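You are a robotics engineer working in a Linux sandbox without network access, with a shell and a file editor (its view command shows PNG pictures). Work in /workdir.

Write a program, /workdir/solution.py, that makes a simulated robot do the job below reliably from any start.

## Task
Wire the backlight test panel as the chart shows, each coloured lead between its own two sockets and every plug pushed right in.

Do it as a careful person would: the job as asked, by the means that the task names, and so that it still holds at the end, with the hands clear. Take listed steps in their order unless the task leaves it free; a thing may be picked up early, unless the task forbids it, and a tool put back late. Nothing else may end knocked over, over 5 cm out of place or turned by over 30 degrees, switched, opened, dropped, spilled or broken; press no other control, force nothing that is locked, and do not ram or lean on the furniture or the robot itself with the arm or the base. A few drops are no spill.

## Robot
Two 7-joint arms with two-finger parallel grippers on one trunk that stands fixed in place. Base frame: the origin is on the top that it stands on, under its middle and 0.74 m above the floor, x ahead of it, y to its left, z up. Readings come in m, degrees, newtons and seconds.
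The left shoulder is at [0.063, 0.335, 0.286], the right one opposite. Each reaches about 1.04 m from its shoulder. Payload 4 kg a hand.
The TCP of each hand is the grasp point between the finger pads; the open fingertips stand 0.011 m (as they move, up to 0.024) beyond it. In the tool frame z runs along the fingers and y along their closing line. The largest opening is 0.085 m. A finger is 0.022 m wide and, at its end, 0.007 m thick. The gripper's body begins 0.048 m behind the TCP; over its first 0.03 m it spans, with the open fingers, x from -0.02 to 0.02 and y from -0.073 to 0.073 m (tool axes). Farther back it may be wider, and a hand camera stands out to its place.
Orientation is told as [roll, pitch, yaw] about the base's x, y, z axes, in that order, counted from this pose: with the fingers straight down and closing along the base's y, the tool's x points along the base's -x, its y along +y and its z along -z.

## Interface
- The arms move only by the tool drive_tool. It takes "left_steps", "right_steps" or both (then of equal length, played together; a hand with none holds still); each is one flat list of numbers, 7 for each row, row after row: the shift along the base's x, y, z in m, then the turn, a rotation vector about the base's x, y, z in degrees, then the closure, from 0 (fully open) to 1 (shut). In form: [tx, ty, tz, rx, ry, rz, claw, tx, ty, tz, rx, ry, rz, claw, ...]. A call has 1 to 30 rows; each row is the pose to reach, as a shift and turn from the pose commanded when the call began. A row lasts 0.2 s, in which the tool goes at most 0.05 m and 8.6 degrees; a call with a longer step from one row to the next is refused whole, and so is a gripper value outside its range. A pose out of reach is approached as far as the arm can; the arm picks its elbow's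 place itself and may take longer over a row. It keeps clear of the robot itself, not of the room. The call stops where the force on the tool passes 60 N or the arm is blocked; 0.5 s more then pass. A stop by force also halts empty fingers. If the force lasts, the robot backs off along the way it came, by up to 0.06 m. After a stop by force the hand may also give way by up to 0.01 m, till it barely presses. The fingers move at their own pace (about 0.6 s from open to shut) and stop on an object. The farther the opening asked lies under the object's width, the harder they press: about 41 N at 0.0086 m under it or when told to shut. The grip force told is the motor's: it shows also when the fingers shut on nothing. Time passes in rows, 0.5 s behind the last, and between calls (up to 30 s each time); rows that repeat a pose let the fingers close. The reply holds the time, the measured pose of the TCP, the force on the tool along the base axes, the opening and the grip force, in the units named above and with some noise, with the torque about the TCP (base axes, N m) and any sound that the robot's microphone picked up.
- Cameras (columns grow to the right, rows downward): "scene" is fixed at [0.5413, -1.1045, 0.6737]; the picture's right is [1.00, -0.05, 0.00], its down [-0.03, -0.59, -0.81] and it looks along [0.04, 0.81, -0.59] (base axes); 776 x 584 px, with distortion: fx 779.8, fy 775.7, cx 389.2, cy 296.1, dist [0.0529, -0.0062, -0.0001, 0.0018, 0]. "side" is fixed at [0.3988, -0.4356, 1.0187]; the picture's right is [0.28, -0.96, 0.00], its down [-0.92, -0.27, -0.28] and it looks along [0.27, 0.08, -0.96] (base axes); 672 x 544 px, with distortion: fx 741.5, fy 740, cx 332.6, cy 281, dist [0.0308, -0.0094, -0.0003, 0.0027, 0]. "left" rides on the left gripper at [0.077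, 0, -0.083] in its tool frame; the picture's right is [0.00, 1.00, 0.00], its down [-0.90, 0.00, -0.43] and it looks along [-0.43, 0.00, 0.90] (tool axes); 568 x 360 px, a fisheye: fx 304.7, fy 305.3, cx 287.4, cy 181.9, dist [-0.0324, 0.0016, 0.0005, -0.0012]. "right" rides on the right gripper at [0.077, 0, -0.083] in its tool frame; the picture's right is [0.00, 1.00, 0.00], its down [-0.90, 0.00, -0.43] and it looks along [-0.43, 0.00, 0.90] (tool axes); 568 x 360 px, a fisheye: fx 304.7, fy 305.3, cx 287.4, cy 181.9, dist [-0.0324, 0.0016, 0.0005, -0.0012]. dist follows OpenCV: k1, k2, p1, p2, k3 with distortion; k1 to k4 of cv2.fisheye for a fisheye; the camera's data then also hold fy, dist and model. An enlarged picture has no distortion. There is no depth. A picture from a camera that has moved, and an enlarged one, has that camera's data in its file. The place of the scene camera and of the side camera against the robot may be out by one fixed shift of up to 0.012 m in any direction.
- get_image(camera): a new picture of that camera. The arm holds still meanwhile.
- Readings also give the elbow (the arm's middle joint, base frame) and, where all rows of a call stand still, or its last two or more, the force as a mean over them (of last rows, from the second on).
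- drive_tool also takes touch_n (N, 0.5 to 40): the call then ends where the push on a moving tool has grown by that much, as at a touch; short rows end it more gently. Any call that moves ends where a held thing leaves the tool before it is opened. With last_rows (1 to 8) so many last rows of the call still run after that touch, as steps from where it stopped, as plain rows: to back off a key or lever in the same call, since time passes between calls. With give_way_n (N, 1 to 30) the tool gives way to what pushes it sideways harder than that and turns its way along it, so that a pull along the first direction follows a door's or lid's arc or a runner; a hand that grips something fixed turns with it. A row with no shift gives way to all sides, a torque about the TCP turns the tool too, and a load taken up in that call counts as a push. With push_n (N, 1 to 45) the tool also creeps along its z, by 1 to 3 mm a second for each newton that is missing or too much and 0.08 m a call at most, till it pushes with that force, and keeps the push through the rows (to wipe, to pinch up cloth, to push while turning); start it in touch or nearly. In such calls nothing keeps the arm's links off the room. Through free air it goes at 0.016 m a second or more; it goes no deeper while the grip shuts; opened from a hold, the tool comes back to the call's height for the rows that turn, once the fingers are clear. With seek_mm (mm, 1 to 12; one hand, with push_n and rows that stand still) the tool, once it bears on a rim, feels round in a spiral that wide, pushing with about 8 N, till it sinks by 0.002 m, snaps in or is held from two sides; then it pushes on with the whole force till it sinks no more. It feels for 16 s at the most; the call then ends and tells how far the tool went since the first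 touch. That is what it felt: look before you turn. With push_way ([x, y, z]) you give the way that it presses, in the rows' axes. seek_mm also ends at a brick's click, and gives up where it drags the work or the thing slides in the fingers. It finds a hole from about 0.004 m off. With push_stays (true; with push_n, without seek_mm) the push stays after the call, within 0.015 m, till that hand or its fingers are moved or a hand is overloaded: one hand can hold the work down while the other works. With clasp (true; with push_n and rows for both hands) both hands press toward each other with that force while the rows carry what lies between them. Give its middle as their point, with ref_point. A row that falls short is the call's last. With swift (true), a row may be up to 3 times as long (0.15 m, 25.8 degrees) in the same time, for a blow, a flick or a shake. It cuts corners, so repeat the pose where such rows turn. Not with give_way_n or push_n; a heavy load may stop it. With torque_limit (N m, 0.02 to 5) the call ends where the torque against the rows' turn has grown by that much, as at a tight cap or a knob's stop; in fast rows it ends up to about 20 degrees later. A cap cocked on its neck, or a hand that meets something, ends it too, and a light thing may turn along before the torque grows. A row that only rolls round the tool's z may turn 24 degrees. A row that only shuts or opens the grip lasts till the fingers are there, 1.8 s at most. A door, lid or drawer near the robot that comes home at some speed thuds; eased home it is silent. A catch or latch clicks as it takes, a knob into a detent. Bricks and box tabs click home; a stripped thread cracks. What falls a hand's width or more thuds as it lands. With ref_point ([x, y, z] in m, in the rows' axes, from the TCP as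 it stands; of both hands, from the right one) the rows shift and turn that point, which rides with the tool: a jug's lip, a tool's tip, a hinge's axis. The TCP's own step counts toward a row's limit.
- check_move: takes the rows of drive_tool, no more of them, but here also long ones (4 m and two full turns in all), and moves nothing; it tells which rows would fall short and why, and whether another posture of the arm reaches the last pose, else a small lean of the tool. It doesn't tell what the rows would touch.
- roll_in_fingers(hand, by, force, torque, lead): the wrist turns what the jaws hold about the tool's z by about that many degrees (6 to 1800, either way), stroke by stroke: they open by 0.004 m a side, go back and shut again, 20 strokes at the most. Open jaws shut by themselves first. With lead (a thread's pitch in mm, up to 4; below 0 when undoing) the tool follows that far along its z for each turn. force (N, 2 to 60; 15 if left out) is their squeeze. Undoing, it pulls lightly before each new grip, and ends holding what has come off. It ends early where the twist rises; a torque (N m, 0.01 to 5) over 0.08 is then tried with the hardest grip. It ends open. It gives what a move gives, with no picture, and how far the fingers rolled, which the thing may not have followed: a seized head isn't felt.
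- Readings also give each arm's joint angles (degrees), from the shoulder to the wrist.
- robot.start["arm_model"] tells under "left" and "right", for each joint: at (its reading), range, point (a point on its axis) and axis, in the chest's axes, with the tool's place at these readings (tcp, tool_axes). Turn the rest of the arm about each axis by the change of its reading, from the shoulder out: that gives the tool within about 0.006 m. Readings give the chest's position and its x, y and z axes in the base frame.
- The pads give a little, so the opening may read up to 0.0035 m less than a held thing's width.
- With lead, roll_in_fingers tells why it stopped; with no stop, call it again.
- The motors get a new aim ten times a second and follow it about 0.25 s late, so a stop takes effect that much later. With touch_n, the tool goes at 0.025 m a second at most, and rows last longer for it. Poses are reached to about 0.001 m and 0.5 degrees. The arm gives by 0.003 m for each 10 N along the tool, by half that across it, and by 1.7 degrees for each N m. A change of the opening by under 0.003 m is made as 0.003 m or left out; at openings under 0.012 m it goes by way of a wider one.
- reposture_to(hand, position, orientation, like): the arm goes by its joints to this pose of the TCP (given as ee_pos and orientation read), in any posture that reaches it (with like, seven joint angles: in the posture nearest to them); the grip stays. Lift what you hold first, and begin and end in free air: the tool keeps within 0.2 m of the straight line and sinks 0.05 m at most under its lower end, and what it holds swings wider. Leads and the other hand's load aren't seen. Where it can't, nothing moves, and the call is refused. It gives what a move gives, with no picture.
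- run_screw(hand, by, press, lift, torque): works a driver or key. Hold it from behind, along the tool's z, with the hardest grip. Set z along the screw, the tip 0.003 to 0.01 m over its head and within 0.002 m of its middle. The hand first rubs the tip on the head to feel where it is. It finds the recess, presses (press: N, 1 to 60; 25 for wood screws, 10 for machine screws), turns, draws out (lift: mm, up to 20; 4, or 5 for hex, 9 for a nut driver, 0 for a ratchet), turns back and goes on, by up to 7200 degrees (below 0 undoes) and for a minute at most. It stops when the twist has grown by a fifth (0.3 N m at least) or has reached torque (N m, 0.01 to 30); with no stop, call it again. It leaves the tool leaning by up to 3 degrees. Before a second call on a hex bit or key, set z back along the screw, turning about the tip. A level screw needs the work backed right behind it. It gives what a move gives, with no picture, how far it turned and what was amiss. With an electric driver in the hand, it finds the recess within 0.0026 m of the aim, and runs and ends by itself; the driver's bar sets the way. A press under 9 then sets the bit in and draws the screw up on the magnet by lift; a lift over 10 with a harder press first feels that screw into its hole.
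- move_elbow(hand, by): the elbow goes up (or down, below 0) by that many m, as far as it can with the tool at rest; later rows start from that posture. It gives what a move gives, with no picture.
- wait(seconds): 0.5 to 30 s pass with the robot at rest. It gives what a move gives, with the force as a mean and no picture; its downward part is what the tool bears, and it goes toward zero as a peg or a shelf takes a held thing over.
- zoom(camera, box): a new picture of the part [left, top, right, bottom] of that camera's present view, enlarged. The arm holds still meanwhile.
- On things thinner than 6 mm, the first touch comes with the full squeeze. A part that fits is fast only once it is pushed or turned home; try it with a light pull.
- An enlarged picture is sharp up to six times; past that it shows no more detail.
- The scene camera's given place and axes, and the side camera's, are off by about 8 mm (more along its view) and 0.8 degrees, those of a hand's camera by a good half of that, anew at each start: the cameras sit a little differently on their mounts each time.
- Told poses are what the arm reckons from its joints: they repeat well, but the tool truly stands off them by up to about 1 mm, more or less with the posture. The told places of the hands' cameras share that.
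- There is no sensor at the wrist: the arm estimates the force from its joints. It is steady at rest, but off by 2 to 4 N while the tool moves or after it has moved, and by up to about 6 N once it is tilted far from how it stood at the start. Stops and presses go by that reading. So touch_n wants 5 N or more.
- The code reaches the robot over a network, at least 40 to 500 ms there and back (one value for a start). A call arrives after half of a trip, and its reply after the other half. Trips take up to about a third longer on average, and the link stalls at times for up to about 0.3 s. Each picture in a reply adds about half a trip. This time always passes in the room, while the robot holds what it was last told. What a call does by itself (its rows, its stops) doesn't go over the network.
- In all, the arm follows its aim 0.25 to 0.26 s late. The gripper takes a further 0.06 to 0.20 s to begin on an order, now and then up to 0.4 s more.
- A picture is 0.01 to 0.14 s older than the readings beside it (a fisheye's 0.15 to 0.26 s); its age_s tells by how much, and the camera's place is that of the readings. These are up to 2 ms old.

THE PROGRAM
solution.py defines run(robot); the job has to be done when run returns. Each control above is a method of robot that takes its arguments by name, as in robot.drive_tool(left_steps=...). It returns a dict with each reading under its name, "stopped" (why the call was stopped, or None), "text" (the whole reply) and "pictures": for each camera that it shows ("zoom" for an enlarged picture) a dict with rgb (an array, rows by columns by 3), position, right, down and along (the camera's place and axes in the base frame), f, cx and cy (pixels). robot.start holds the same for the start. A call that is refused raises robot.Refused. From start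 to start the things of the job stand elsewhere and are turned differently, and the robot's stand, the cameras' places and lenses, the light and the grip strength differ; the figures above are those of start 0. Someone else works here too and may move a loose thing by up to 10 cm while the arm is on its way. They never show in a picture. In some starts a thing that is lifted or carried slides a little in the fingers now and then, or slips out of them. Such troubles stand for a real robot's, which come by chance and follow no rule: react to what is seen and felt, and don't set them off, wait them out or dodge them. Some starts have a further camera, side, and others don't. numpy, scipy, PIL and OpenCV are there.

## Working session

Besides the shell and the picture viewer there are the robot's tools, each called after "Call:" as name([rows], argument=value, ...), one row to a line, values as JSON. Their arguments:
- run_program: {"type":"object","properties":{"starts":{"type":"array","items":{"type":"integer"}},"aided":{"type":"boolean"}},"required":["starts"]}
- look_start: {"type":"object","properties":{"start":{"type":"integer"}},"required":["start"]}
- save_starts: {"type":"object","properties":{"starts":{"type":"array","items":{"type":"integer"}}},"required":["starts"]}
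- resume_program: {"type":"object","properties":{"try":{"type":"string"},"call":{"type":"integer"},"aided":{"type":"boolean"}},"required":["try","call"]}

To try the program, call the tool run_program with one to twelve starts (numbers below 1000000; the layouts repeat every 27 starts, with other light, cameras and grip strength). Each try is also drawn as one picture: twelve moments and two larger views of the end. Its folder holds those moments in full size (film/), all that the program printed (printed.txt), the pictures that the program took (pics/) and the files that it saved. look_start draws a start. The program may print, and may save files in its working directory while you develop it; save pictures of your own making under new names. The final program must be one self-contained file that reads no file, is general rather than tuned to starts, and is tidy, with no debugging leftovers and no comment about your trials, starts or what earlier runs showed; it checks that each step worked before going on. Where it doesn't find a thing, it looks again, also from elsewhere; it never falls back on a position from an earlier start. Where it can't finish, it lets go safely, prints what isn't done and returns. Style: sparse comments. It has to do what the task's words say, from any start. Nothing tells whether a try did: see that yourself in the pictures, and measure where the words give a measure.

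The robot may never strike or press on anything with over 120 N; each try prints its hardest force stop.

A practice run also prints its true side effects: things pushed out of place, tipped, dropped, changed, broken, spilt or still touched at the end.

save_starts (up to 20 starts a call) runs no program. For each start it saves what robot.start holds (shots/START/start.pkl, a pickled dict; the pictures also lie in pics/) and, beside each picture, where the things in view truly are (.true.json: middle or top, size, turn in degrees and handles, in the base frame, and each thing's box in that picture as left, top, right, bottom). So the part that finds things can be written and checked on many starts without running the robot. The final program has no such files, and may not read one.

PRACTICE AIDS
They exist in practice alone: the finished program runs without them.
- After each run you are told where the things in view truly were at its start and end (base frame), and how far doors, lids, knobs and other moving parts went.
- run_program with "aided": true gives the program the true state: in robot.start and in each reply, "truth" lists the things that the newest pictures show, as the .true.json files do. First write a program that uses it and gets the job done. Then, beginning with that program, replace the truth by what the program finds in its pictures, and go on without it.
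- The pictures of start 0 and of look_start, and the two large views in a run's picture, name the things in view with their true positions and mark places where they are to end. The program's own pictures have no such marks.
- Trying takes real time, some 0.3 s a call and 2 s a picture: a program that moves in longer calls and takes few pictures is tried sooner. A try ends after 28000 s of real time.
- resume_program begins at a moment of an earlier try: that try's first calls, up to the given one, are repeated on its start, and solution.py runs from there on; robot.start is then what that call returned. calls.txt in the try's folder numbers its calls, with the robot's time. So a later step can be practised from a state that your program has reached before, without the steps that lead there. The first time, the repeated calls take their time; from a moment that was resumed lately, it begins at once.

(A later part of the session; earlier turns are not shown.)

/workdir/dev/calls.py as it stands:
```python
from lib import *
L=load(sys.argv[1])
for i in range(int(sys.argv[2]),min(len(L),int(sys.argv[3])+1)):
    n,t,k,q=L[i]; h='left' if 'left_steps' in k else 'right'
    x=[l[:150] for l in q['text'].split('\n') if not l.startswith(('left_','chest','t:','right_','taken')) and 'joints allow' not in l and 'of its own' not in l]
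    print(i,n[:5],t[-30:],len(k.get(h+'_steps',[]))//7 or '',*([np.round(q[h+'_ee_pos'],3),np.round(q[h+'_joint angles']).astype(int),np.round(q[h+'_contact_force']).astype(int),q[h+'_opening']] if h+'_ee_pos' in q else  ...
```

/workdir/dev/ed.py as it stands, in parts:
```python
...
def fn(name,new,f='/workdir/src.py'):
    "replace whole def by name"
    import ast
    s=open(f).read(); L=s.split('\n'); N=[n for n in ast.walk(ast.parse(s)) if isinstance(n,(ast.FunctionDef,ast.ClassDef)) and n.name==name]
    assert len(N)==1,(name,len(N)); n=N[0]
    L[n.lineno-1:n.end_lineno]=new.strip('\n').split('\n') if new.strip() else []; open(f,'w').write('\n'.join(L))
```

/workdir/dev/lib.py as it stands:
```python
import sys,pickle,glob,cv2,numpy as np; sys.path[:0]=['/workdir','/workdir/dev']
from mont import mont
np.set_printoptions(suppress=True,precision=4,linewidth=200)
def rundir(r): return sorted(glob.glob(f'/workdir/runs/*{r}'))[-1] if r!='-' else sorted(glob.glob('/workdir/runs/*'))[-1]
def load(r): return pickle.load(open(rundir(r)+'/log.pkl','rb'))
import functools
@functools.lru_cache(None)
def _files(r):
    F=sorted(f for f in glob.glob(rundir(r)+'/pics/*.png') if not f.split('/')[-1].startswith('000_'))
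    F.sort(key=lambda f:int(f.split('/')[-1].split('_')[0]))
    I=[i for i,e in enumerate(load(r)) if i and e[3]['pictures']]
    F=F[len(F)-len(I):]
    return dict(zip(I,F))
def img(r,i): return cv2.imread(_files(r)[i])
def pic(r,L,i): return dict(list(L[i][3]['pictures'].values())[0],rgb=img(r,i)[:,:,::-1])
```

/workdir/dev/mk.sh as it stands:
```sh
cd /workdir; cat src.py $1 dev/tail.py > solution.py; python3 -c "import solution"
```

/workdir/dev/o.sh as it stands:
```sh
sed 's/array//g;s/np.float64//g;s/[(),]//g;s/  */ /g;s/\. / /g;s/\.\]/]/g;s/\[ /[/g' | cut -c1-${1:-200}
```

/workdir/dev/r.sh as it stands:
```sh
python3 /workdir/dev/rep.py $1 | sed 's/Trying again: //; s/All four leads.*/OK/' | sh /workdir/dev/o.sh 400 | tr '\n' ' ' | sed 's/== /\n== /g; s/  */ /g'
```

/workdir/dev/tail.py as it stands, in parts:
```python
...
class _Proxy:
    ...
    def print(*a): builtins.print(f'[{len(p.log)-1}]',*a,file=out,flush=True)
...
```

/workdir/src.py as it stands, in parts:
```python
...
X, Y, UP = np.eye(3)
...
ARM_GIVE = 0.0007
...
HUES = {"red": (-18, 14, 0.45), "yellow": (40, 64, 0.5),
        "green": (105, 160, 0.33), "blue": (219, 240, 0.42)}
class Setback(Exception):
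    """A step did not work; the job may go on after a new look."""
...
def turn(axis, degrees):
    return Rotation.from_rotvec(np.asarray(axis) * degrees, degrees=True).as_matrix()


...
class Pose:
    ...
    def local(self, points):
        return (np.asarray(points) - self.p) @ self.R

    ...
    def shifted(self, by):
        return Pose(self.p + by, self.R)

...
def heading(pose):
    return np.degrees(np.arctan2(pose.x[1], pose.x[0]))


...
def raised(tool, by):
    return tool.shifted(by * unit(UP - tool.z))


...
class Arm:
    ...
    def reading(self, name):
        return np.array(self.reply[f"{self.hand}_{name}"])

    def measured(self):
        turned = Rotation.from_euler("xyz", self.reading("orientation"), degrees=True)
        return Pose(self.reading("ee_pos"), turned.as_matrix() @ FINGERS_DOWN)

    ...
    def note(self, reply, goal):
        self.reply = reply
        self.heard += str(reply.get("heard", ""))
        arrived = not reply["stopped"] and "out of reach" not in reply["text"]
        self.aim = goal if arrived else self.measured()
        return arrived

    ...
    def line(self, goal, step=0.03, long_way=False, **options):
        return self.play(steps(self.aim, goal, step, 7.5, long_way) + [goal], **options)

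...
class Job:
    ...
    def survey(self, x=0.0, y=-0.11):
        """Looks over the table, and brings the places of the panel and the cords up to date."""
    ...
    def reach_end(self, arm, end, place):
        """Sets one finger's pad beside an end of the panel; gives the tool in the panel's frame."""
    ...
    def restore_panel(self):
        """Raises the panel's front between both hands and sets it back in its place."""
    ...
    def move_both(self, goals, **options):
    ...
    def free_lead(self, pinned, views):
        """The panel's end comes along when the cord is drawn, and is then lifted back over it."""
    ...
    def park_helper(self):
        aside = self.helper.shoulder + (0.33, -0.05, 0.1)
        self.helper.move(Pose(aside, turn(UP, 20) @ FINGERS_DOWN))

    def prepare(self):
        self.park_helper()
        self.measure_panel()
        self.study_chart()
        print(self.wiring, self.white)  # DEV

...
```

Call:
run_program(starts=[109,114,115,132,134,118])

```text
start 109: the program ran to its end; ended at 496 s after 390 calls; force stops 0; side effects: none; picture: runs/031_start109/film.png
truly, at the start (base frame, m): red patch lead middle [0.693, -0.445, 0.003]; red banana plug middle [0.566, -0.319, 0.006], turned 119.0 degrees; red banana plug middle [0.82, -0.57, 0.006], turned 126.0 degrees; yellow patch lead middle [0.609, -0.27, 0.003]; yellow banana plug middle [0.503, -0.127, 0.008], turned 127.0 degrees; yellow banana plug middle [0.714, -0.414, 0.006], turned 120.0 degrees; green patch lead middle [0.611, -0.483, 0.003]; green banana plug middle [0.478, -0.364, 0.006], turned 116.0 degrees; green banana plug middle [0.744, -0.602, 0.006], turned 142.0 degrees; blue patch lead middle [0.587, -0.417, 0.003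]; blue banana plug middle [0.511, -0.255, 0.006], turned 133.0 degrees; blue banana plug middle [0.662, -0.579, 0.006], turned -66.0 degrees
truly, at the end (base frame, m): red patch lead middle [0.621, -0.238, 0.078]; red banana plug middle [0.579, -0.183, 0.054], turned -46.0 degrees; red banana plug middle [0.649, -0.254, 0.054], turned -135.0 degrees; yellow patch lead middle [0.762, -0.321, 0.135]; yellow banana plug middle [0.68, -0.285, 0.054], turned 45.0 degrees; yellow banana plug middle [0.79, -0.395, 0.054], turned -136.0 degrees; green patch lead middle [0.754, -0.348, 0.112]; green banana plug middle [0.72, -0.324, 0.054], turned 135.0 degrees; green banana plug middle [0.821, -0.426, 0.054], turned -134.0 degrees; blue patch lead middle [0.695, -0.291, 0.131]; blue banana plug middle [0.61, -0.214, 0.054], turned 45.0 degrees; blue banana plug middle [0.751, -0.356, 0.054], turned 138.0 degrees; green lithium cell middle [0.906, -0.654, 0.038], turned -70.0 degrees; green lithium cell middle [0.937, -0.623, 0.038], turned -33.0 degrees; green lithium cell middle [0.931, -0.68, 0.038], turned -46.0 degrees; green lithium cell middle [0.962, -0.648, 0.038], turned -59.0 degrees

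start 114: the program ran to its end; ended at 540 s after 384 calls; force stops 0; side effects: none; picture: runs/031_start114/film.png
truly, at the start (base frame, m): red patch lead middle [0.722, -0.446, 0.003]; red banana plug middle [0.582, -0.336, 0.006], turned 109.0 degrees; red banana plug middle [0.862, -0.557, 0.006], turned 121.0 degrees; yellow patch lead middle [0.603, -0.234, 0.003]; yellow banana plug middle [0.517, -0.077, 0.006], turned 119.0 degrees; yellow banana plug middle [0.69, -0.39, 0.006], turned 111.0 degrees; green patch lead middle [0.529, -0.382, 0.003]; green banana plug middle [0.419, -0.241, 0.006], turned 90.0 degrees; green banana plug middle [0.639, -0.522, 0.006], turned 83.0 degrees; blue patch lead middle [0.605, -0.432, 0.003]; blue banana plug middle [0.484, -0.3, 0.006], turned -148.0 degrees; blue banana plug middle [0.728, -0.561, 0.006], turned 145.0 degrees
truly, at the end (base frame, m): red patch lead middle [0.634, -0.216, 0.09]; red banana plug middle [0.567, -0.169, 0.054], turned -138.0 degrees; red banana plug middle [0.636, -0.241, 0.054], turned -139.0 degrees; yellow patch lead middle [0.738, -0.303, 0.136]; yellow banana plug middle [0.666, -0.273, 0.054], turned 44.0 degrees; yellow banana plug middle [0.774, -0.386, 0.054], turned -137.0 degrees; green patch lead middle [0.74, -0.338, 0.109]; green banana plug middle [0.705, -0.314, 0.054], turned 133.0 degrees; green banana plug middle [0.804, -0.418, 0.054], turned -136.0 degrees; blue patch lead middle [0.683, -0.274, 0.131]; blue banana plug middle [0.597, -0.201, 0.054], turned 44.0 degrees; blue banana plug middle [0.735, -0.345, 0.054], turned 134.0 degrees; green lithium cell middle [0.906, -0.654, 0.038], turned -70.0 degrees; green lithium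 cell middle [0.937, -0.623, 0.038], turned -33.0 degrees; green lithium cell middle [0.931, -0.68, 0.038], turned -46.0 degrees; green lithium cell middle [0.962, -0.648, 0.038], turned -59.0 degrees

start 115: the program ran to its end; ended at 503 s after 385 calls; force stops 0; side effects: none; picture: runs/031_start115/film.png
truly, at the start (base frame, m): red patch lead middle [0.595, -0.433, 0.003]; red banana plug middle [0.463, -0.312, 0.006], turned 123.0 degrees; red banana plug middle [0.726, -0.554, 0.006], turned 129.0 degrees; yellow patch lead middle [0.741, -0.381, 0.002]; yellow banana plug middle [0.584, -0.295, 0.006], turned 129.0 degrees; yellow banana plug middle [0.897, -0.467, 0.007], turned 152.0 degrees; green patch lead middle [0.5, -0.433, 0.003]; green banana plug middle [0.376, -0.304, 0.006], turned 120.0 degrees; green banana plug middle [0.624, -0.561, 0.006], turned 116.0 degrees; blue patch lead middle [0.565, -0.306, 0.003]; blue banana plug middle [0.438, -0.182, 0.006], turned 159.0 degrees; blue banana plug middle [0.692, -0.431, 0.006], turned 169.0 degrees
truly, at the end (base frame, m): red patch lead middle [0.645, -0.228, 0.102]; red banana plug middle [0.575, -0.172, 0.054], turned 44.0 degrees; red banana plug middle [0.646, -0.243, 0.054], turned 135.0 degrees; yellow patch lead middle [0.752, -0.33, 0.137]; yellow banana plug middle [0.677, -0.274, 0.054], turned 47.0 degrees; yellow banana plug middle [0.788, -0.384, 0.054], turned 136.0 degrees; green patch lead middle [0.741, -0.353, 0.132]; green banana plug middle [0.717, -0.313, 0.054], turned 135.0 degrees; green banana plug middle [0.819, -0.415, 0.054], turned -133.0 degrees; blue patch lead middle [0.703, -0.272, 0.116]; blue banana plug middle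 [0.606, -0.203, 0.054], turned 44.0 degrees; blue banana plug middle [0.748, -0.344, 0.054], turned -135.0 degrees; green lithium cell middle [0.906, -0.654, 0.038], turned -70.0 degrees; green lithium cell middle [0.937, -0.623, 0.038], turned -33.0 degrees; green lithium cell middle [0.931, -0.68, 0.038], turned -46.0 degrees; green lithium cell middle [0.962, -0.648, 0.038], turned -59.0 degrees

start 132: the program ran to its end; ended at 525 s after 393 calls; force stops 0; side effects: none; picture: runs/031_start132/film.png
truly, at the start (base frame, m): red patch lead middle [0.501, -0.333, 0.004]; red banana plug middle [0.388, -0.195, 0.006], turned -165.0 degrees; red banana plug middle [0.611, -0.474, 0.006], turned 80.0 degrees; yellow patch lead middle [0.765, -0.389, 0.003]; yellow banana plug middle [0.607, -0.305, 0.006], turned -179.0 degrees; yellow banana plug middle [0.923, -0.472, 0.006], turned 154.0 degrees; green patch lead middle [0.644, -0.487, 0.005]; green banana plug middle [0.477, -0.476, 0.006], turned 45.0 degrees; green banana plug middle [0.802, -0.565, 0.006], turned -145.0 degrees; blue patch lead middle [0.547, -0.386, 0.003]; blue banana plug middle [0.387, -0.307, 0.006], turned 168.0 degrees; blue banana plug middle [0.707, -0.465, 0.006], turned 165.0 degrees
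truly, at the end (base frame, m): red patch lead middle [0.626, -0.199, 0.148]; red banana plug middle [0.571, -0.178, 0.054], turned 45.0 degrees; red banana plug middle [0.642, -0.249, 0.054], turned -136.0 degrees; yellow patch lead middle [0.737, -0.359, 0.134]; yellow banana plug middle [0.672, -0.281, 0.054], turned 45.0 degrees; yellow banana plug middle [0.781, -0.392, 0.054], turned 138.0 degrees; green patch lead middle [0.739, -0.356, 0.126]; green banana plug middle [0.711, -0.321, 0.054], turned 134.0 degrees; green banana plug middle [0.812, -0.424, 0.054], turned -134.0 degrees; blue patch lead middle [0.662, -0.264, 0.11]; blue banana plug middle [0.602, -0.209, 0.054], turned 134.0 degrees; blue banana plug middle [0.742, -0.352, 0.054], turned -135.0 degrees; green lithium cell middle [0.906, -0.654, 0.038], turned -70.0 degrees; green lithium cell middle [0.937, -0.623, 0.038], turned -33.0 degrees; green lithium cell middle [0.931, -0.68, 0.038], turned -46.0 degrees; green lithium cell middle [0.962, -0.648, 0.038], turned -59.0 degrees

start 134: the program ran to its end; ended at 529 s after 378 calls; force stops 0; side effects: none; picture: runs/031_start134/film.png
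truly, at the start (base frame, m): red patch lead middle [0.53, -0.338, 0.003]; red banana plug middle [0.426, -0.193, 0.006], turned 112.0 degrees; red banana plug middle [0.634, -0.484, 0.006], turned 117.0 degrees; yellow patch lead middle [0.629, -0.358, 0.003]; yellow banana plug middle [0.505, -0.23, 0.006], turned 159.0 degrees; yellow banana plug middle [0.752, -0.487, 0.006], turned 163.0 degrees; green patch lead middle [0.521, -0.43, 0.003]; green banana plug middle [0.403, -0.295, 0.006], turned 117.0 degrees; green banana plug middle [0.638, -0.564, 0.006], turned 113.0 degrees; blue patch lead middle [0.584, -0.278, 0.004]; blue banana plug middle [0.505, -0.118, 0.008], turned 116.0 degrees; blue banana plug middle [0.665, -0.438, 0.006], turned -82.0 degrees
truly, at the end (base frame, m): red patch lead middle [0.632, -0.201, 0.144]; red banana plug middle [0.571, -0.171, 0.054], turned 42.0 degrees; red banana plug middle [0.638, -0.246, 0.054], turned 133.0 degrees; yellow patch lead middle [0.729, -0.303, 0.117]; yellow banana plug middle [0.667, -0.278, 0.054], turned 43.0 degrees; yellow banana plug middle [0.772, -0.394, 0.054], turned -136.0 degrees; green patch lead middle [0.748, -0.35, 0.139]; green banana plug middle [0.705, -0.32, 0.054], turned 132.0 degrees; green banana plug middle [0.802, -0.427, 0.054], turned -137.0 degrees; blue patch lead middle [0.695, -0.253, 0.119]; blue banana plug middle [0.6, -0.204, 0.054], turned 44.0 degrees; blue banana plug middle [0.735, -0.352, 0.054], turned -139.0 degrees; green lithium cell middle [0.906, -0.654, 0.038], turned -70.0 degrees; green lithium cell middle [0.937, -0.623, 0.038], turned -33.0 degrees; green lithium cell middle [0.931, -0.68, 0.038], turned -46.0 degrees; backlight test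 panel middle [0.708, -0.279, 0.028], turned -48.0 degrees

start 118: the program ran to its end; ended at 489 s after 362 calls; force stops 0; side effects: none; picture: runs/031_start118/film.png
truly, at the start (base frame, m): red patch lead middle [0.511, -0.441, 0.004]; red banana plug middle [0.385, -0.32, 0.006], turned -133.0 degrees; red banana plug middle [0.641, -0.559, 0.006], turned 95.0 degrees; yellow patch lead middle [0.646, -0.413, 0.003]; yellow banana plug middle [0.518, -0.288, 0.006], turned 154.0 degrees; yellow banana plug middle [0.773, -0.538, 0.006], turned 160.0 degrees; green patch lead middle [0.575, -0.537, 0.004]; green banana plug middle [0.443, -0.422, 0.006], turned 113.0 degrees; green banana plug middle [0.701, -0.659, 0.006], turned -128.0 degrees; blue patch lead middle [0.593, -0.474, 0.003]; blue banana plug middle [0.465, -0.349, 0.006], turned 160.0 degrees; blue banana plug middle [0.72, -0.599, 0.006], turned 168.0 degrees; backlight test panel middle [0.711, -0.342, 0.028], turned -46.0 degrees
truly, at the end (base frame, m): red patch lead middle [0.631, -0.282, 0.143]; red banana plug middle [0.639, -0.312, 0.054], turned -45.0 degrees; red banana plug middle [0.569, -0.24, 0.054], turned -135.0 degrees; yellow patch lead middle [0.75, -0.392, 0.138]; yellow banana plug middle [0.67, -0.343, 0.054], turned 44.0 degrees; yellow banana plug middle [0.779, -0.455, 0.054], turned -135.0 degrees; green patch lead middle [0.749, -0.415, 0.141]; green banana plug middle [0.709, -0.383, 0.054], turned 134.0 degrees; green banana plug middle [0.809, -0.486, 0.054], turned -135.0 degrees; blue patch lead middle [0.687, -0.343, 0.131]; blue banana plug middle [0.6, -0.271, 0.054], turned 46.0 degrees; blue banana plug middle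 [0.739, -0.415, 0.054], turned 136.0 degrees; green lithium cell middle [0.906, -0.725, 0.038], turned -70.0 degrees; green lithium cell middle [0.937, -0.694, 0.038], turned -33.0 degrees; green lithium cell middle [0.931, -0.75, 0.038], turned -46.0 degrees; green lithium cell middle [0.962, -0.719, 0.038], turned -59.0 degrees
```

```bash
cd /workdir/dev && sh r.sh 031
```

```text
== 031_start109 [34] free 0.0 ['yellow'] [48] turn 79 79 [49] turn 79 0 [50] draw [0.997 1.4092 -0.9 ] None [63] free 0.034 [] [72] both [-169 -10 64] [-17 1 9] [158 -13 54] [17 6 -5] None [73] both [-168 -10 63] [-28 -0 6] [157 -14 54] [25 2 -3] None [74] both [-171 -4 71] [-1 0 5] [152 -17 62] [2 1 -0] stopped in row 16 left hand: the arm was blocked [75] both [-164 -7 76] [-21 -0 -2] [130 -5 69] [1 -2 3] None [76] both [-81 -7 76] [-7 1 14] [74 -7 68] [9 -1 14] None [77] both [-81 -3 76] [-4 4 14] [68 -4 64] [4 1 9] None [92] free 0.006 [] 96:y60mm21N 132:y3-1mm19N 167:r2-0mm23N 202:r01mm22N 237:b11mm16N 273:b5<slid 1.0 2mm 11d>-1mm19N 309:g7-1mm12N 343:g4-0mm19N [390] OK 
== 031_start114 [34] free 0.0 ['yellow'] [48] turn 87 87 [50] turn 87 0 [51] draw [6.1372 10.4031 -3.2 ] None [64] free 0.061 ['yellow'] [73] both [-171 -10 62] [-16 0 5] [157 -13 54] [18 4 -4] None [74] both [-170 -9 61] [-31 2 4] [156 -16 54] [23 3 -3] None [75] both [-171 -7 71] [-27 1 -8] [156 -16 63] [27 -0 -11] None [76] both [-172 -3 69] [-28 -1 -3] [153 -20 65] [24 -8 -7] None [77] both [-173 -4 69] [-32 3 12] [153 -16 56] [13 -6 6] None [78] both [-175 -0 70] [-8 2 2] [154 -9 49] [3 1 -1] None [88] free 0.004 [] 92:r2-1mm16N 127:r0-0mm17N 161:y6-1mm19N 197:y3-1mm17N 231:b1-1mm18N 265:b5-1mm21N 300:g7-1mm21N 337:g4-1mm21N [384] OK 
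== 031_start115 [34] free 0.0 ['yellow'] [48] turn -88 -44 [50] turn -88 0 [51] draw [-6.0008 8.5627 -3.9 ] None [64] free 0.051 ['yellow'] [72] both [-170 -11 62] [-21 -1 4] [157 -12 54] [14 3 -1] None [73] both [-169 -11 62] [-30 -1 4] [157 -12 54] [26 6 -3] None [74] both [-170 -9 68] [-27 2 -9] [156 -13 63] [28 -1 -9] None [75] both [-168 -16 72] [-25 -4 -6] [158 -15 64] [31 -1 -6] None [76] both [-169 -17 68] [-25 -6 6] [157 -12 59] [21 -6 9] None [77] both [-170 -14 70] [-1 2 -2] [158 -3 55] [12 0 6] None [87] free -0.0 [] 91:y3-1mm21N 126:y6-1mm19N 161:b1-1mm25N 196:b5S-2mm18N 232:r00mm19N 266:r2-0mm23N 301:g7-2mm22N 338:g4-2mm18N [385] OK 
== 031_start118 34:y3-1mm21N 70:y6-1mm22N 107:b1-0mm23N 142:b5-1mm18N 178:r0 207:r0-0mm23N 242:r2-1mm21N 277:g7-2mm20N 314:g4-1mm21N [362] OK 
== 031_start132 [34] free 0.0 ['yellow'] [48] turn -87 -43 [51] turn -87 0 [52] draw [-3.9904 9.6632 -2 ] None [65] free 0.055 ['yellow'] [73] both [-170 -10 63] [-19 2 4] [158 -12 54] [14 8 -7] None [74] both [-168 -10 62] [-31 1 7] [157 -11 52] [22 -0 -2] None [75] both [-169 -9 66] [-29 1 -8] [156 -14 56] [23 4 -12] None [76] both [-162 -15 71] [-7 1 1] [165 -17 57] [1 2 -3] stopped in row 16 right hand: the arm was blocked [77] both [-164 -14 72] [-15 -5 4] [163 -20 57] [28 -3 0] None [78] both [-174 -10 75] [-2 0 0] [163 -8 53] [11 -1 1] None [93] free 0.007 [] 97:y3-1mm16N 132:y6-0mm20N 169:g7-2mm14N 205:g40mm14N 239:r0<slid 0.74 0mm 2d>S-0mm19N 277:r2-0mm14N 311:b5-0mm17N 347:b1-1mm15N [393] OK 
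== 031_start134 [34] free 0.0 ['blue'] [48] turn 87 87 [49] turn 87 0 [50] draw [2.6089 -1.4469 1.3 ] None [63] free 0.035 [] [71] both [-170 -10 63] [-17 0 7] [157 -12 54] [16 6 -3] None [72] both [-169 -10 62] [-30 -0 7] [157 -14 54] [25 4 -4] None [73] both [-170 -7 69] [-26 2 -5] [156 -15 62] [30 0 -7] None [74] both [-169 -10 72] [-29 -1 -4] [157 -18 64] [26 -5 -6] None [75] both [-169 -10 70] [-27 -2 10] [157 -15 58] [18 -7 6] None [76] both [-171 -7 73] [-6 -0 4] [158 -6 53] [8 5 3] None [86] free 0.001 [] 90:b5-1mm19N 125:b1-0mm17N 159:y3-1mm17N 193:y6-1mm15N 227:r0-0mm19N 262:r2-1mm18N 296:g7-1mm21N 332:g4-1mm14N [378] OK 
```

View /workdir/runs/031_start114/film.png

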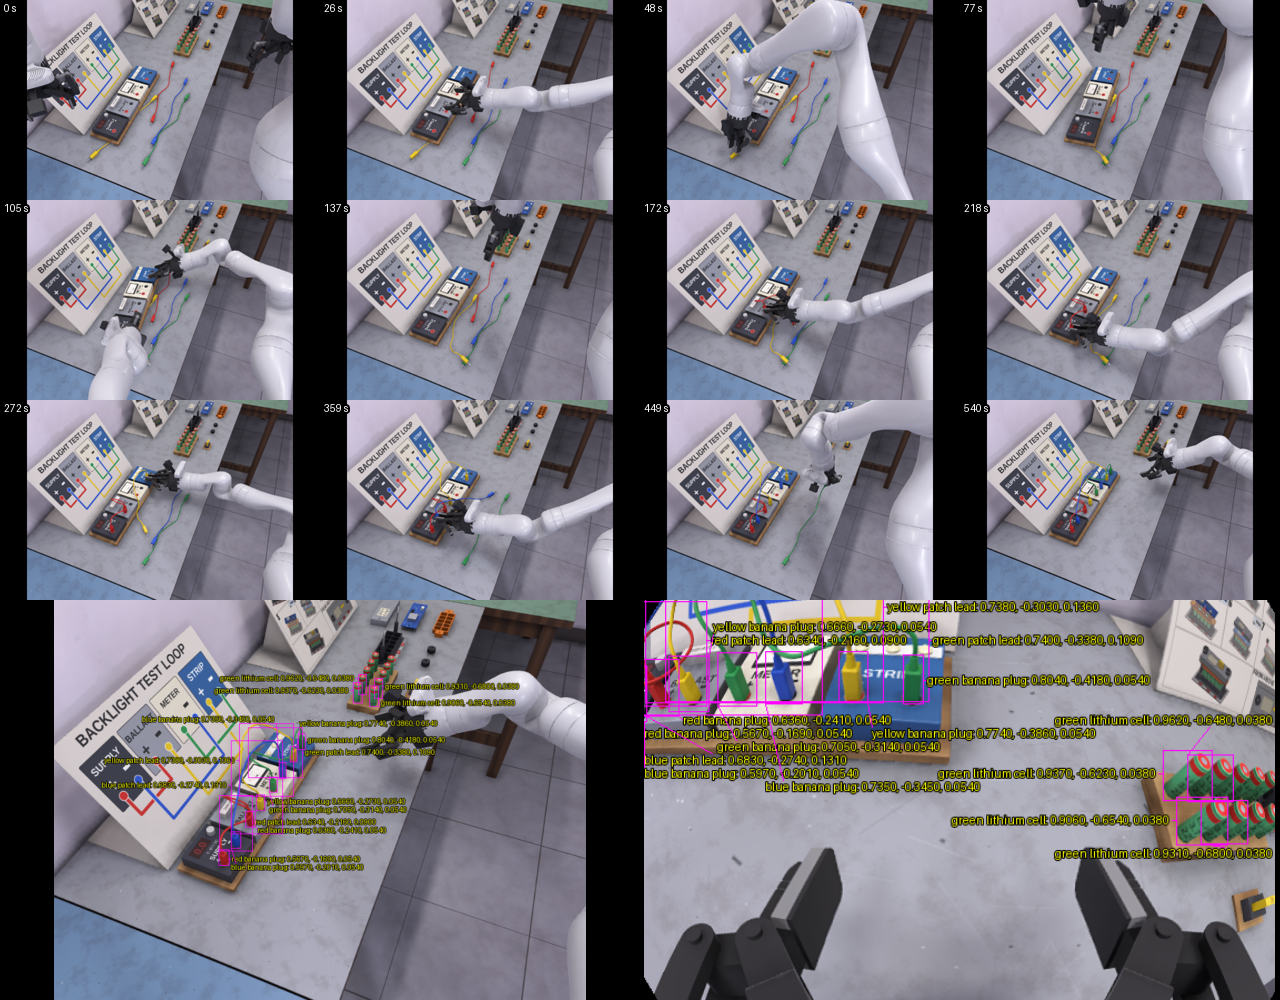

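```bash
cd /workdir/dev && cat > t30.py <<'E'
import pickle,sys,numpy as np
np.set_printoptions(suppress=True,precision=1,linewidth=200)
for run,idx in (('031_start109',(73,74)),('031_start132',(75,76)),('031_start114',(76,))):
    L=pickle.load(open(f'/workdir/runs/{run}/log.pkl','rb'))
    for i in idx:
        n,tag,k,q=L[i]
        print(run,i,{a:b for a,b in k.items() if 'steps' not in a},1000*np.array(k['left_steps'][-7:-4]),np.array(k['left_steps'][-4:-1]),1000*np.array(k['right_steps'][-7:-4]), 'dt',q['t']-L[i-1][3]['t'])
        print(q['text'][:900]);print()
E
python3 t30.py; cat h2.py; cat res.py
```

```text
031_start109 73 {'clasp': True, 'push_n': 28} [-0.1  1.2  6.4] [0. 0. 0.] [ 2.9  2.9 -3.3] dt 3.799999999999997
t: 88.2
left_ee_pos: [0.5528, -0.2121, 0.0626]
left_orientation: [41.4, 20.1, -130.1]
left_contact_force: [-21.3, 17.6, 6.4]
left_ft_torque: [0.73, 1.34, 0.01]
left_opening: 0.0858
left_grasp_force: 1.2
left_joint angles: [80.7, 61.7, 40.4, 85.1, -12.7, 7.3, -99.5]
left_elbow: [0.1269, -0.036, 0.482]
right_ee_pos: [0.8, -0.4229, 0.054]
right_orientation: [-29.8, 57.5, -160.5]
right_contact_force: [21.0, -14.3, -3.0]
right_ft_torque: [-0.2, -0.47, 0.13]
right_opening: 0.0858
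right_grasp_force: 0.1
right_joint angles: [-47.0, 88.6, -62.0, 50.5, 0.1, 49.5, 76.1]
right_elbow: [0.34, -0.6431, 0.3009]
left joints allow a turn about the tool's z of: [360.0, -130.0]
right joints allow a turn about the tool's z of: [280.0, -120.0]
chest position: [-0.0, -0.0001, 0.2858]
chest axes: [[1.0, 0.0, 0.0], [0.0, 1.0, 0.0], [0.0, 0.0, 1.0]]

031_start109 74 {'clasp': True, 'push_n': 28} [ 0.2 -0.2 20.5] [0. 0. 0.] [-0.4  2.5 13.9] dt 4.299999999999997
t: 92.5
left_ee_pos: [0.5537, -0.206, 0.0706]
left_orientation: [39.1, 20.3, -130.1]
left_contact_force: [-0.7, 0.7, 4.6]
left_ft_torque: [0.16, 0.46, -0.15]
left_opening: 0.0851
left_grasp_force: 0.1
left_joint angles: [80.0, 60.4, 40.3, 83.8, -12.5, 11.6, -98.2]
left_elbow: [0.1309, -0.0311, 0.4901]
right_ee_pos: [0.7951, -0.422, 0.062]
right_orientation: [-29.6, 56.9, -161.0]
right_contact_force: [2.5, -0.2, -0.4]
right_ft_torque: [-0.01, 0.1, 0.01]
right_opening: 0.0851
right_grasp_force: 0.1
right_joint angles: [-47.9, 87.0, -61.6, 53.4, -0.2, 47.7, 74.9]
right_elbow: [0.335, -0.647, 0.313]
left joints allow a turn about the tool's z of: [340.0, -120.0]
right joints allow a turn about the tool's z of: [280.0, -120.0]
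chest position: [-0.0, -0.0001, 0.2858]
chest axes: [[1.0, 0.0001, 0.0], [-0.0001, 1.0, 0.0], [0.0, 0.0, 1.0]]
stops so far: 1
stopped in row 16 (left hand): the arm wa

031_start132 75 {'clasp': True, 'push_n': 28} [-1.1  2.1 21.2] [0. 0. 0.] [-2.7  3.3 14.9] dt 3.799999999999997
t: 101.7
left_ee_pos: [0.5532, -0.1755, 0.0661]
left_orientation: [41.3, 19.4, -143.3]
left_contact_force: [-16.6, 23.4, -8.3]
left_ft_torque: [0.04, 0.62, -0.11]
left_opening: 0.0856
left_grasp_force: 0.9
left_joint angles: [46.5, 51.5, -7.7, 96.2, 123.5, 21.0, 163.5]
left_elbow: [0.2899, 0.095, 0.5481]
right_ee_pos: [0.7468, -0.4375, 0.0563]
right_orientation: [-28.2, 56.5, -174.0]
right_contact_force: [16.7, -15.9, -12.5]
right_ft_torque: [-0.09, -0.39, 0.26]
right_opening: 0.0856
right_grasp_force: 1.6
right_joint angles: [-55.8, 77.3, -50.8, 81.6, -32.0, 21.6, 95.7]
right_elbow: [0.2841, -0.673, 0.3832]
left joints allow a turn about the tool's z of: [70.0, -360.0]
right joints allow a turn about the tool's z of: [290.0, -150.0]
chest position: [-0.0, 0.0, 0.2858]
chest axes: [[1.0, 0.0, -0.0004], [0.0, 1.0, 0.0002], [0.0004, -0.0002, 1.0]]

031_start132 76 {'clasp': True, 'push_n': 28} [13.4 -2.6 -0. ] [-0.   0.   8.3] [48.4 29.4  0. ] dt 4.299999999999997
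t: 106.0
left_ee_pos: [0.5681, -0.1866, 0.0715]
left_orientation: [41.3, 19.7, -135.4]
left_contact_force: [-3.4, 6.7, 0.6]
left_ft_torque: [-0.37, 0.01, -0.42]
left_opening: 0.0851
left_grasp_force: 0.7
left_joint angles: [53.5, 52.8, -0.7, 89.6, 99.2, 21.1, 177.1]
left_elbow: [0.264, 0.064, 0.5399]
right_ee_pos: [0.8005, -0.4168, 0.0566]
right_orientation: [-25.1, 56.6, -165.7]
right_contact_force: [2.4, 0.3, -3.3]
right_ft_torque: [0.22, 0.18, 0.31]
right_opening: 0.0851
right_grasp_force: 0.0
right_joint angles: [-45.9, 78.0, -45.4, 66.3, -28.7, 32.7, 89.9]
right_elbow: [0.341, -0.6301, 0.3778]
left joints allow a turn about the tool's z of: [90.0, -360.0]
right joints allow a turn about the tool's z of: [280.0, -140.0]
chest position: [-0.0001, 0.0001, 0.2858]
chest axes: [[1.0, 0.0001, 0.0], [-0.0001, 1.0, 0.0], [0.0, 0.0, 1.0]]
stops so far: 1
stopped in row 16 (right hand): the a

031_start114 76 {'clasp': True, 'push_n': 28} [37.2 53.5 -0. ] [-0.  -0.  -9.1] [ 3.8 13.5  0. ] dt 3.9000000000000057
t: 109.2
left_ee_pos: [0.5687, -0.1716, 0.0695]
left_orientation: [40.0, 20.2, -135.4]
left_contact_force: [-23.0, 15.8, -3.1]
left_ft_torque: [0.55, 0.65, 0.07]
left_opening: 0.0856
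left_grasp_force: 0.8
left_joint angles: [71.8, 55.5, 31.6, 91.9, 7.3, -0.1, -105.8]
left_elbow: [0.175, 0.001, 0.522]
right_ee_pos: [0.7866, -0.4138, 0.065]
right_orientation: [-29.4, 56.8, -166.5]
right_contact_force: [14.9, -20.3, -6.7]
right_ft_torque: [0.05, -0.46, -0.22]
right_opening: 0.0856
right_grasp_force: 0.6
right_joint angles: [-52.9, 89.1, -70.7, 65.1, 16.1, 35.7, 61.6]
right_elbow: [0.3061, -0.671, 0.2989]
left joints allow a turn about the tool's z of: [360.0, -270.0]
right joints allow a turn about the tool's z of: [280.0, -140.0]
chest position: [0.0002, 0.0002, 0.2857]
chest axes: [[1.0, 0.0, -0.0002], [0.0, 1.0, 0.0001], [0.0002, -0.0001, 1.0]]

def go(job):
    _mb=Job.move_both
    def mb(self,*a,**k):
        _mb(self,*a,**k)
        q=job.robot.get_image(camera='scene')
        print('     ',[(t['centre'],t['yaw'],t['tilt']) for t in q['truth'] if 'panel' in str(t.get('name'))])
    Job.move_both=mb
    job.restore_panel()
    Job.move_both=_mb
    for _ in range(3):
        views = job.survey()
        pinned = [c for c in HUES if job.pinned(c)]
        if not pinned and not job.place: break
        job.free_lead(pinned, views)
    print("panel", job.panel.p, heading(job.panel))
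# res.py RUN CALL code.py : builds solution.py that restores the Job as it was after that call and runs go(job) from code.py
from lib import *
import os
r,c=sys.argv[1],int(sys.argv[2])
st=pickle.load(open(rundir(r)+'/states.pkl','rb'))[c]
open('/workdir/dev/_x.py','w').write(f'''

def _back(v, robot):
    if isinstance(v, tuple) and v and isinstance(v[0], str) and v[0][0] == '#':
        if v[0] == '#Pose': return Pose(v[1], np.array(v[2]))
        if v[0] == '#arr': return np.array(v[1])
        if v[0] == '#View': return View(dict(_back(v[1], robot), rgb=np.zeros(v[2])))
        o = object.__new__(globals()[v[0][1:]]); o.__dict__.update(_back(v[1], robot), robot=robot, reply=robot.start); return o
    if isinstance(v, (list, tuple)): return type(v)(_back(x, robot) for x in v)
    if isinstance(v, dict): return {{k: _back(x, robot) for k, x in v.items()}}
    return v
def run(robot):
    job = _back({st!r}, robot); _jobs.append(job)
    if 'right_ee_pos' not in robot.start: job.arm.reply = job.helper.reply = robot.wait(seconds=0.5)
    go(job)
'''+open(sys.argv[3]).read())
os.system('sh /workdir/dev/mk.sh dev/_x.py')
```

View /workdir/runs/031_start109/film.png

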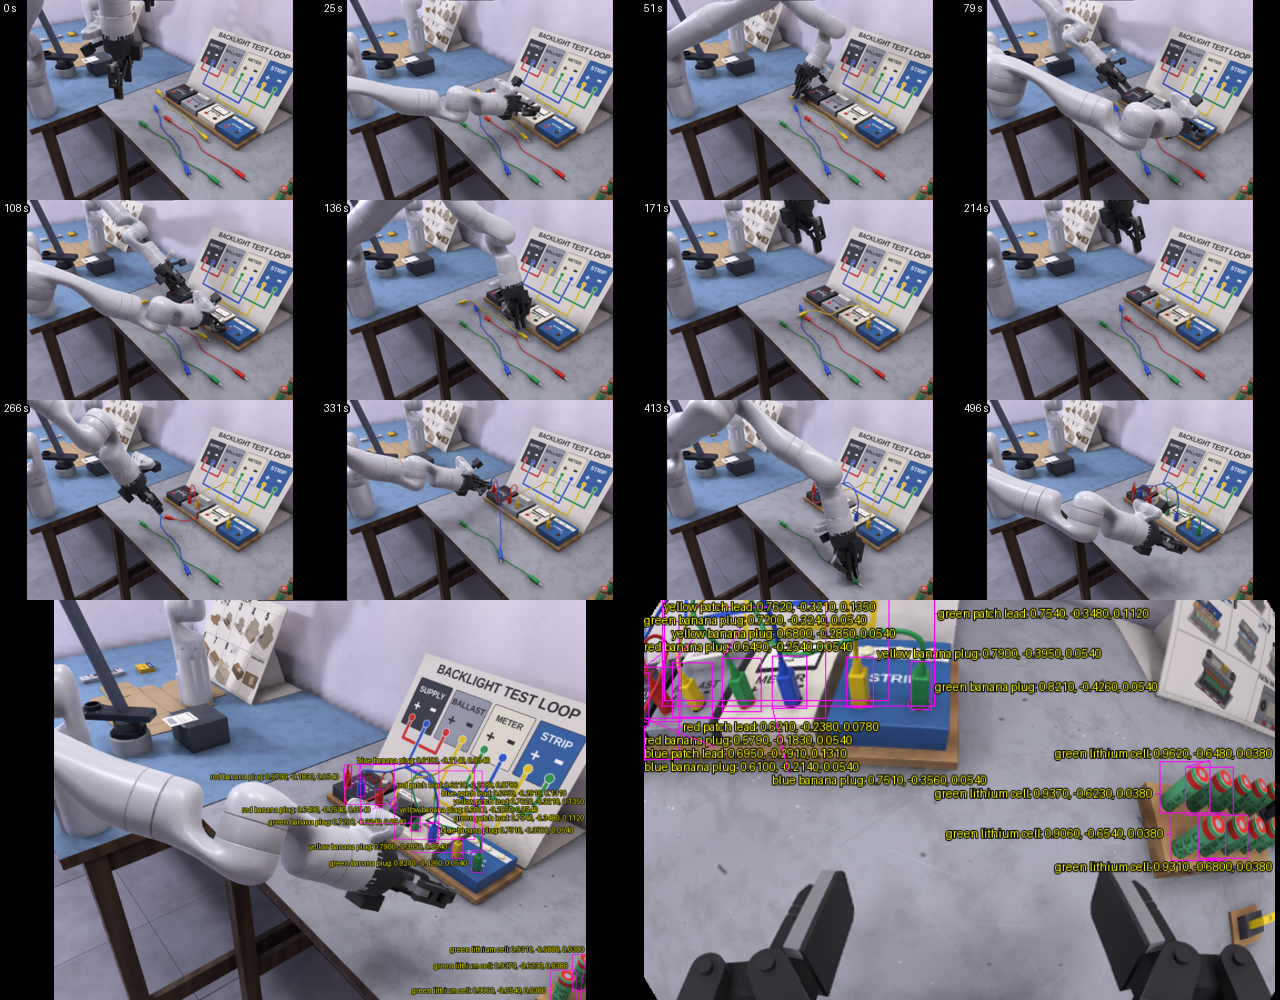

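```bash
cd /workdir/dev && cat ed.py && cat > e31.py <<'E'
from ed import *
fn('restore_panel', '''    def restore_panel(self):
        """Raises the panel's front between both hands and sets it back in its place."""
        def leg(panel, count=16, lift=0.0):
            return {arm: panel @ tools[arm].shifted(eased[arm] + lift * UP) for arm in ends}, count

        def clasp(force, *legs):
            ran = self.move_both(legs, clasp=True, push_n=force)
            print("  both", *[((1000 * self.panel.local(a.measured().p)).round(), (self.panel.R.T @ a.reading("contact_force")).round()) for a in ends], self.arm.reply["stopped"])  # DEV
            apart = np.linalg.norm(self.arm.measured().p - self.helper.measured().p)
            if not ran or apart < np.linalg.norm(tools[self.arm].p - tools[self.helper].p) - 0.02:
                raise Setback("the hands lost their hold of the panel")

        here, there = self.panel, self.place.shifted(0.006 * self.place.y)
        ends, tools = {self.helper: -1, self.arm: 1}, {}
        eased = dict.fromkeys(ends, 0)
        try:
            for arm, end in ends.items():
                tools[arm] = self.reach_end(arm, end, there)
            for force in (16, 28):
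                clasp(force, leg(here))
                # The bending arms press unevenly and drag the pads aside; that is eased off.
                for arm, end in ends.items():
                    eased[arm] += ARM_GIVE * (here.R.T @ arm.reading("contact_force") - end * force * X)
            self.panel = self.place
            clasp(28, leg(here, 7, 0.016), leg(there, 17, 0.016), leg(there, 6))
            eased = dict.fromkeys(ends, 0)
            clasp(6, leg(self.place))
            self.move_both([({arm: arm.aim.shifted(0.016 * ends[arm] * there.x) for arm in ends}, 6)])
        finally:
            for arm in tools:
                arm.aim = arm.measured()
                arm.line(raised(arm.aim, 0.1), 0.02)
                arm.aim = arm.measured()
            self.park_helper()
''')
fn('move_both', '''    def move_both(self, legs, **options):
        """Runs legs of (goal of each arm, number of rows) in one call; tells whether all ran."""
        rows = {}
        for arm in (self.helper, self.arm):
            path = [arm.aim]
            for goals, count in legs:
                start, goal = path[-1], goals[arm]
                change = Rotation.from_matrix(goal.R @ start.R.T).as_rotvec(degrees=True)
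                path += [Pose(start.p + t * (goal.p - start.p), turn(change, t) @ start.R)
                         for t in np.linspace(0, 1, count + 1)[1:]]
            rows |= arm.rows(path[1:])
        reply = self.robot.drive_tool(**rows, **options)
        return all([arm.note(reply, goal) for arm, goal in legs[-1][0].items()])
''')
E
python3 e31.py && cat > h2.py <<'E'
def go(job):
    for _ in range(4):
        try:
            views = job.survey()
            pinned = [c for c in HUES if job.pinned(c)]
            if not pinned and not job.place: break
            job.free_lead(pinned, views)
        except Setback as s: print(s)
    print("panel", job.panel.p, heading(job.panel), pinned)
E
python3 calls.py 031_start109 56 66; python3 calls.py 031_start132 58 68;  python3 calls.py 031_start114 58 66
```

```text
def rep(*pairs,f='/workdir/src.py'):
    s=open(f).read()
    for a,b in zip(pairs[::2],pairs[1::2]):
        assert s.count(a)==1,(s.count(a),a)
        s=s.replace(a,b)
    open(f,'w').write(s)
def fn(name,new,f='/workdir/src.py'):
    "replace whole def by name"
    import ast
    s=open(f).read(); L=s.split('\n'); N=[n for n in ast.walk(ast.parse(s)) if isinstance(n,(ast.FunctionDef,ast.ClassDef)) and n.name==name]
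    assert len(N)==1,(name,len(N)); n=N[0]
    L[n.lineno-1:n.end_lineno]=new.strip('\n').split('\n') if new.strip() else []; open(f,'w').write('\n'.join(L))
56 drive survey/move/line 9 [ 0.577 -0.412  0.353] [-42  31 -48  68  14  81  44] [ 1  0 -1] 0.0851
57 zoom survey 
58 zoom survey 
59 check ey/find_panel_again/move/route 1 every row is in reach
60 drive vey/find_panel_again/move/line 4 [ 0.647 -0.34   0.352] [-25  38 -44  54  18  86  36] [ 0 -2 -1] 0.0851
61 get_i ey/find_panel_again/whole_view 
62 zoom survey/find_panel_again 
63 zoom survey/find_panel_again 
64 check ore_panel/reach_end/move/route 7 left hand would fall short: row 5 (row 5: joint 7 at its end (1 is at the shoulder); short by 0.031 m and 10.0 degrees; another posture of the arm rea
65 check ore_panel/reach_end/move/route 8 every row is in reach
66 drive tore_panel/reach_end/move/line 18 [ 0.468 -0.023  0.233] [ 60  19  15 107  18  27 -31] [0 2 3] 0.0851
58 drive survey/move/line 12 [ 0.574 -0.413  0.353] [-29  26 -22  68  -2  80  56] [ 1 -1 -2] 0.0851
59 zoom survey 
60 zoom survey 
61 check ey/find_panel_again/move/route 1 every row is in reach
62 drive vey/find_panel_again/move/line 4 [ 0.644 -0.341  0.352] [-16  34 -21  55   2  83  46] [2 0 0] 0.0851
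63 get_i ey/find_panel_again/whole_view 
64 zoom survey/find_panel_again 
65 zoom survey/find_panel_again 
66 check ore_panel/reach_end/move/route 8 every row is in reach
67 drive tore_panel/reach_end/move/line 18 [ 0.484 -0.04   0.207] [  5  35 -58 111  81  37 176] [-2  3 -1] 0.0851
68 drive tore_panel/reach_end/move/line 7 [ 0.514 -0.148  0.147] [ 32  44 -32 107 119  36 176] [-1  3 -1] 0.0851
58 zoom survey 
59 zoom survey 
60 check ey/find_panel_again/move/route 1 every row is in reach
61 drive vey/find_panel_again/move/line 4 [ 0.642 -0.342  0.352] [-30  41 -57  55  28  87  30] [-2  0  0] 0.0853
62 get_i ey/find_panel_again/whole_view 
63 zoom survey/find_panel_again 
64 zoom survey/find_panel_again 
65 check ore_panel/reach_end/move/route 7 left hand would fall short: row 5, 6 (row 5: joint 7 at its end (1 is at the shoulder); short by 0.032 m and 10.0 degrees; another posture of the arm 
66 check ore_panel/reach_end/move/route 9 every row is in reach
```

```bash
cd /workdir/dev && grep -n "def leg\|def move_both" ../src.py && cat > h4.py <<'E'

def run(robot):
    job = Job(robot)
    job.prepare()
    for _ in range(8):
        try:
            views = job.survey()
            pinned = [c for c in HUES if job.pinned(c)]
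            if not pinned and not job.place: break
            job.free_lead(pinned, views)
        except Setback as s: print(s)
    print("panel", job.panel.p, heading(job.panel), pinned)
E
sh mk.sh dev/h4.py && echo built
```

```text
1030:        def leg(panel, count=16, lift=0.0):
1063:    def move_both(self, legs, **options):
built
```

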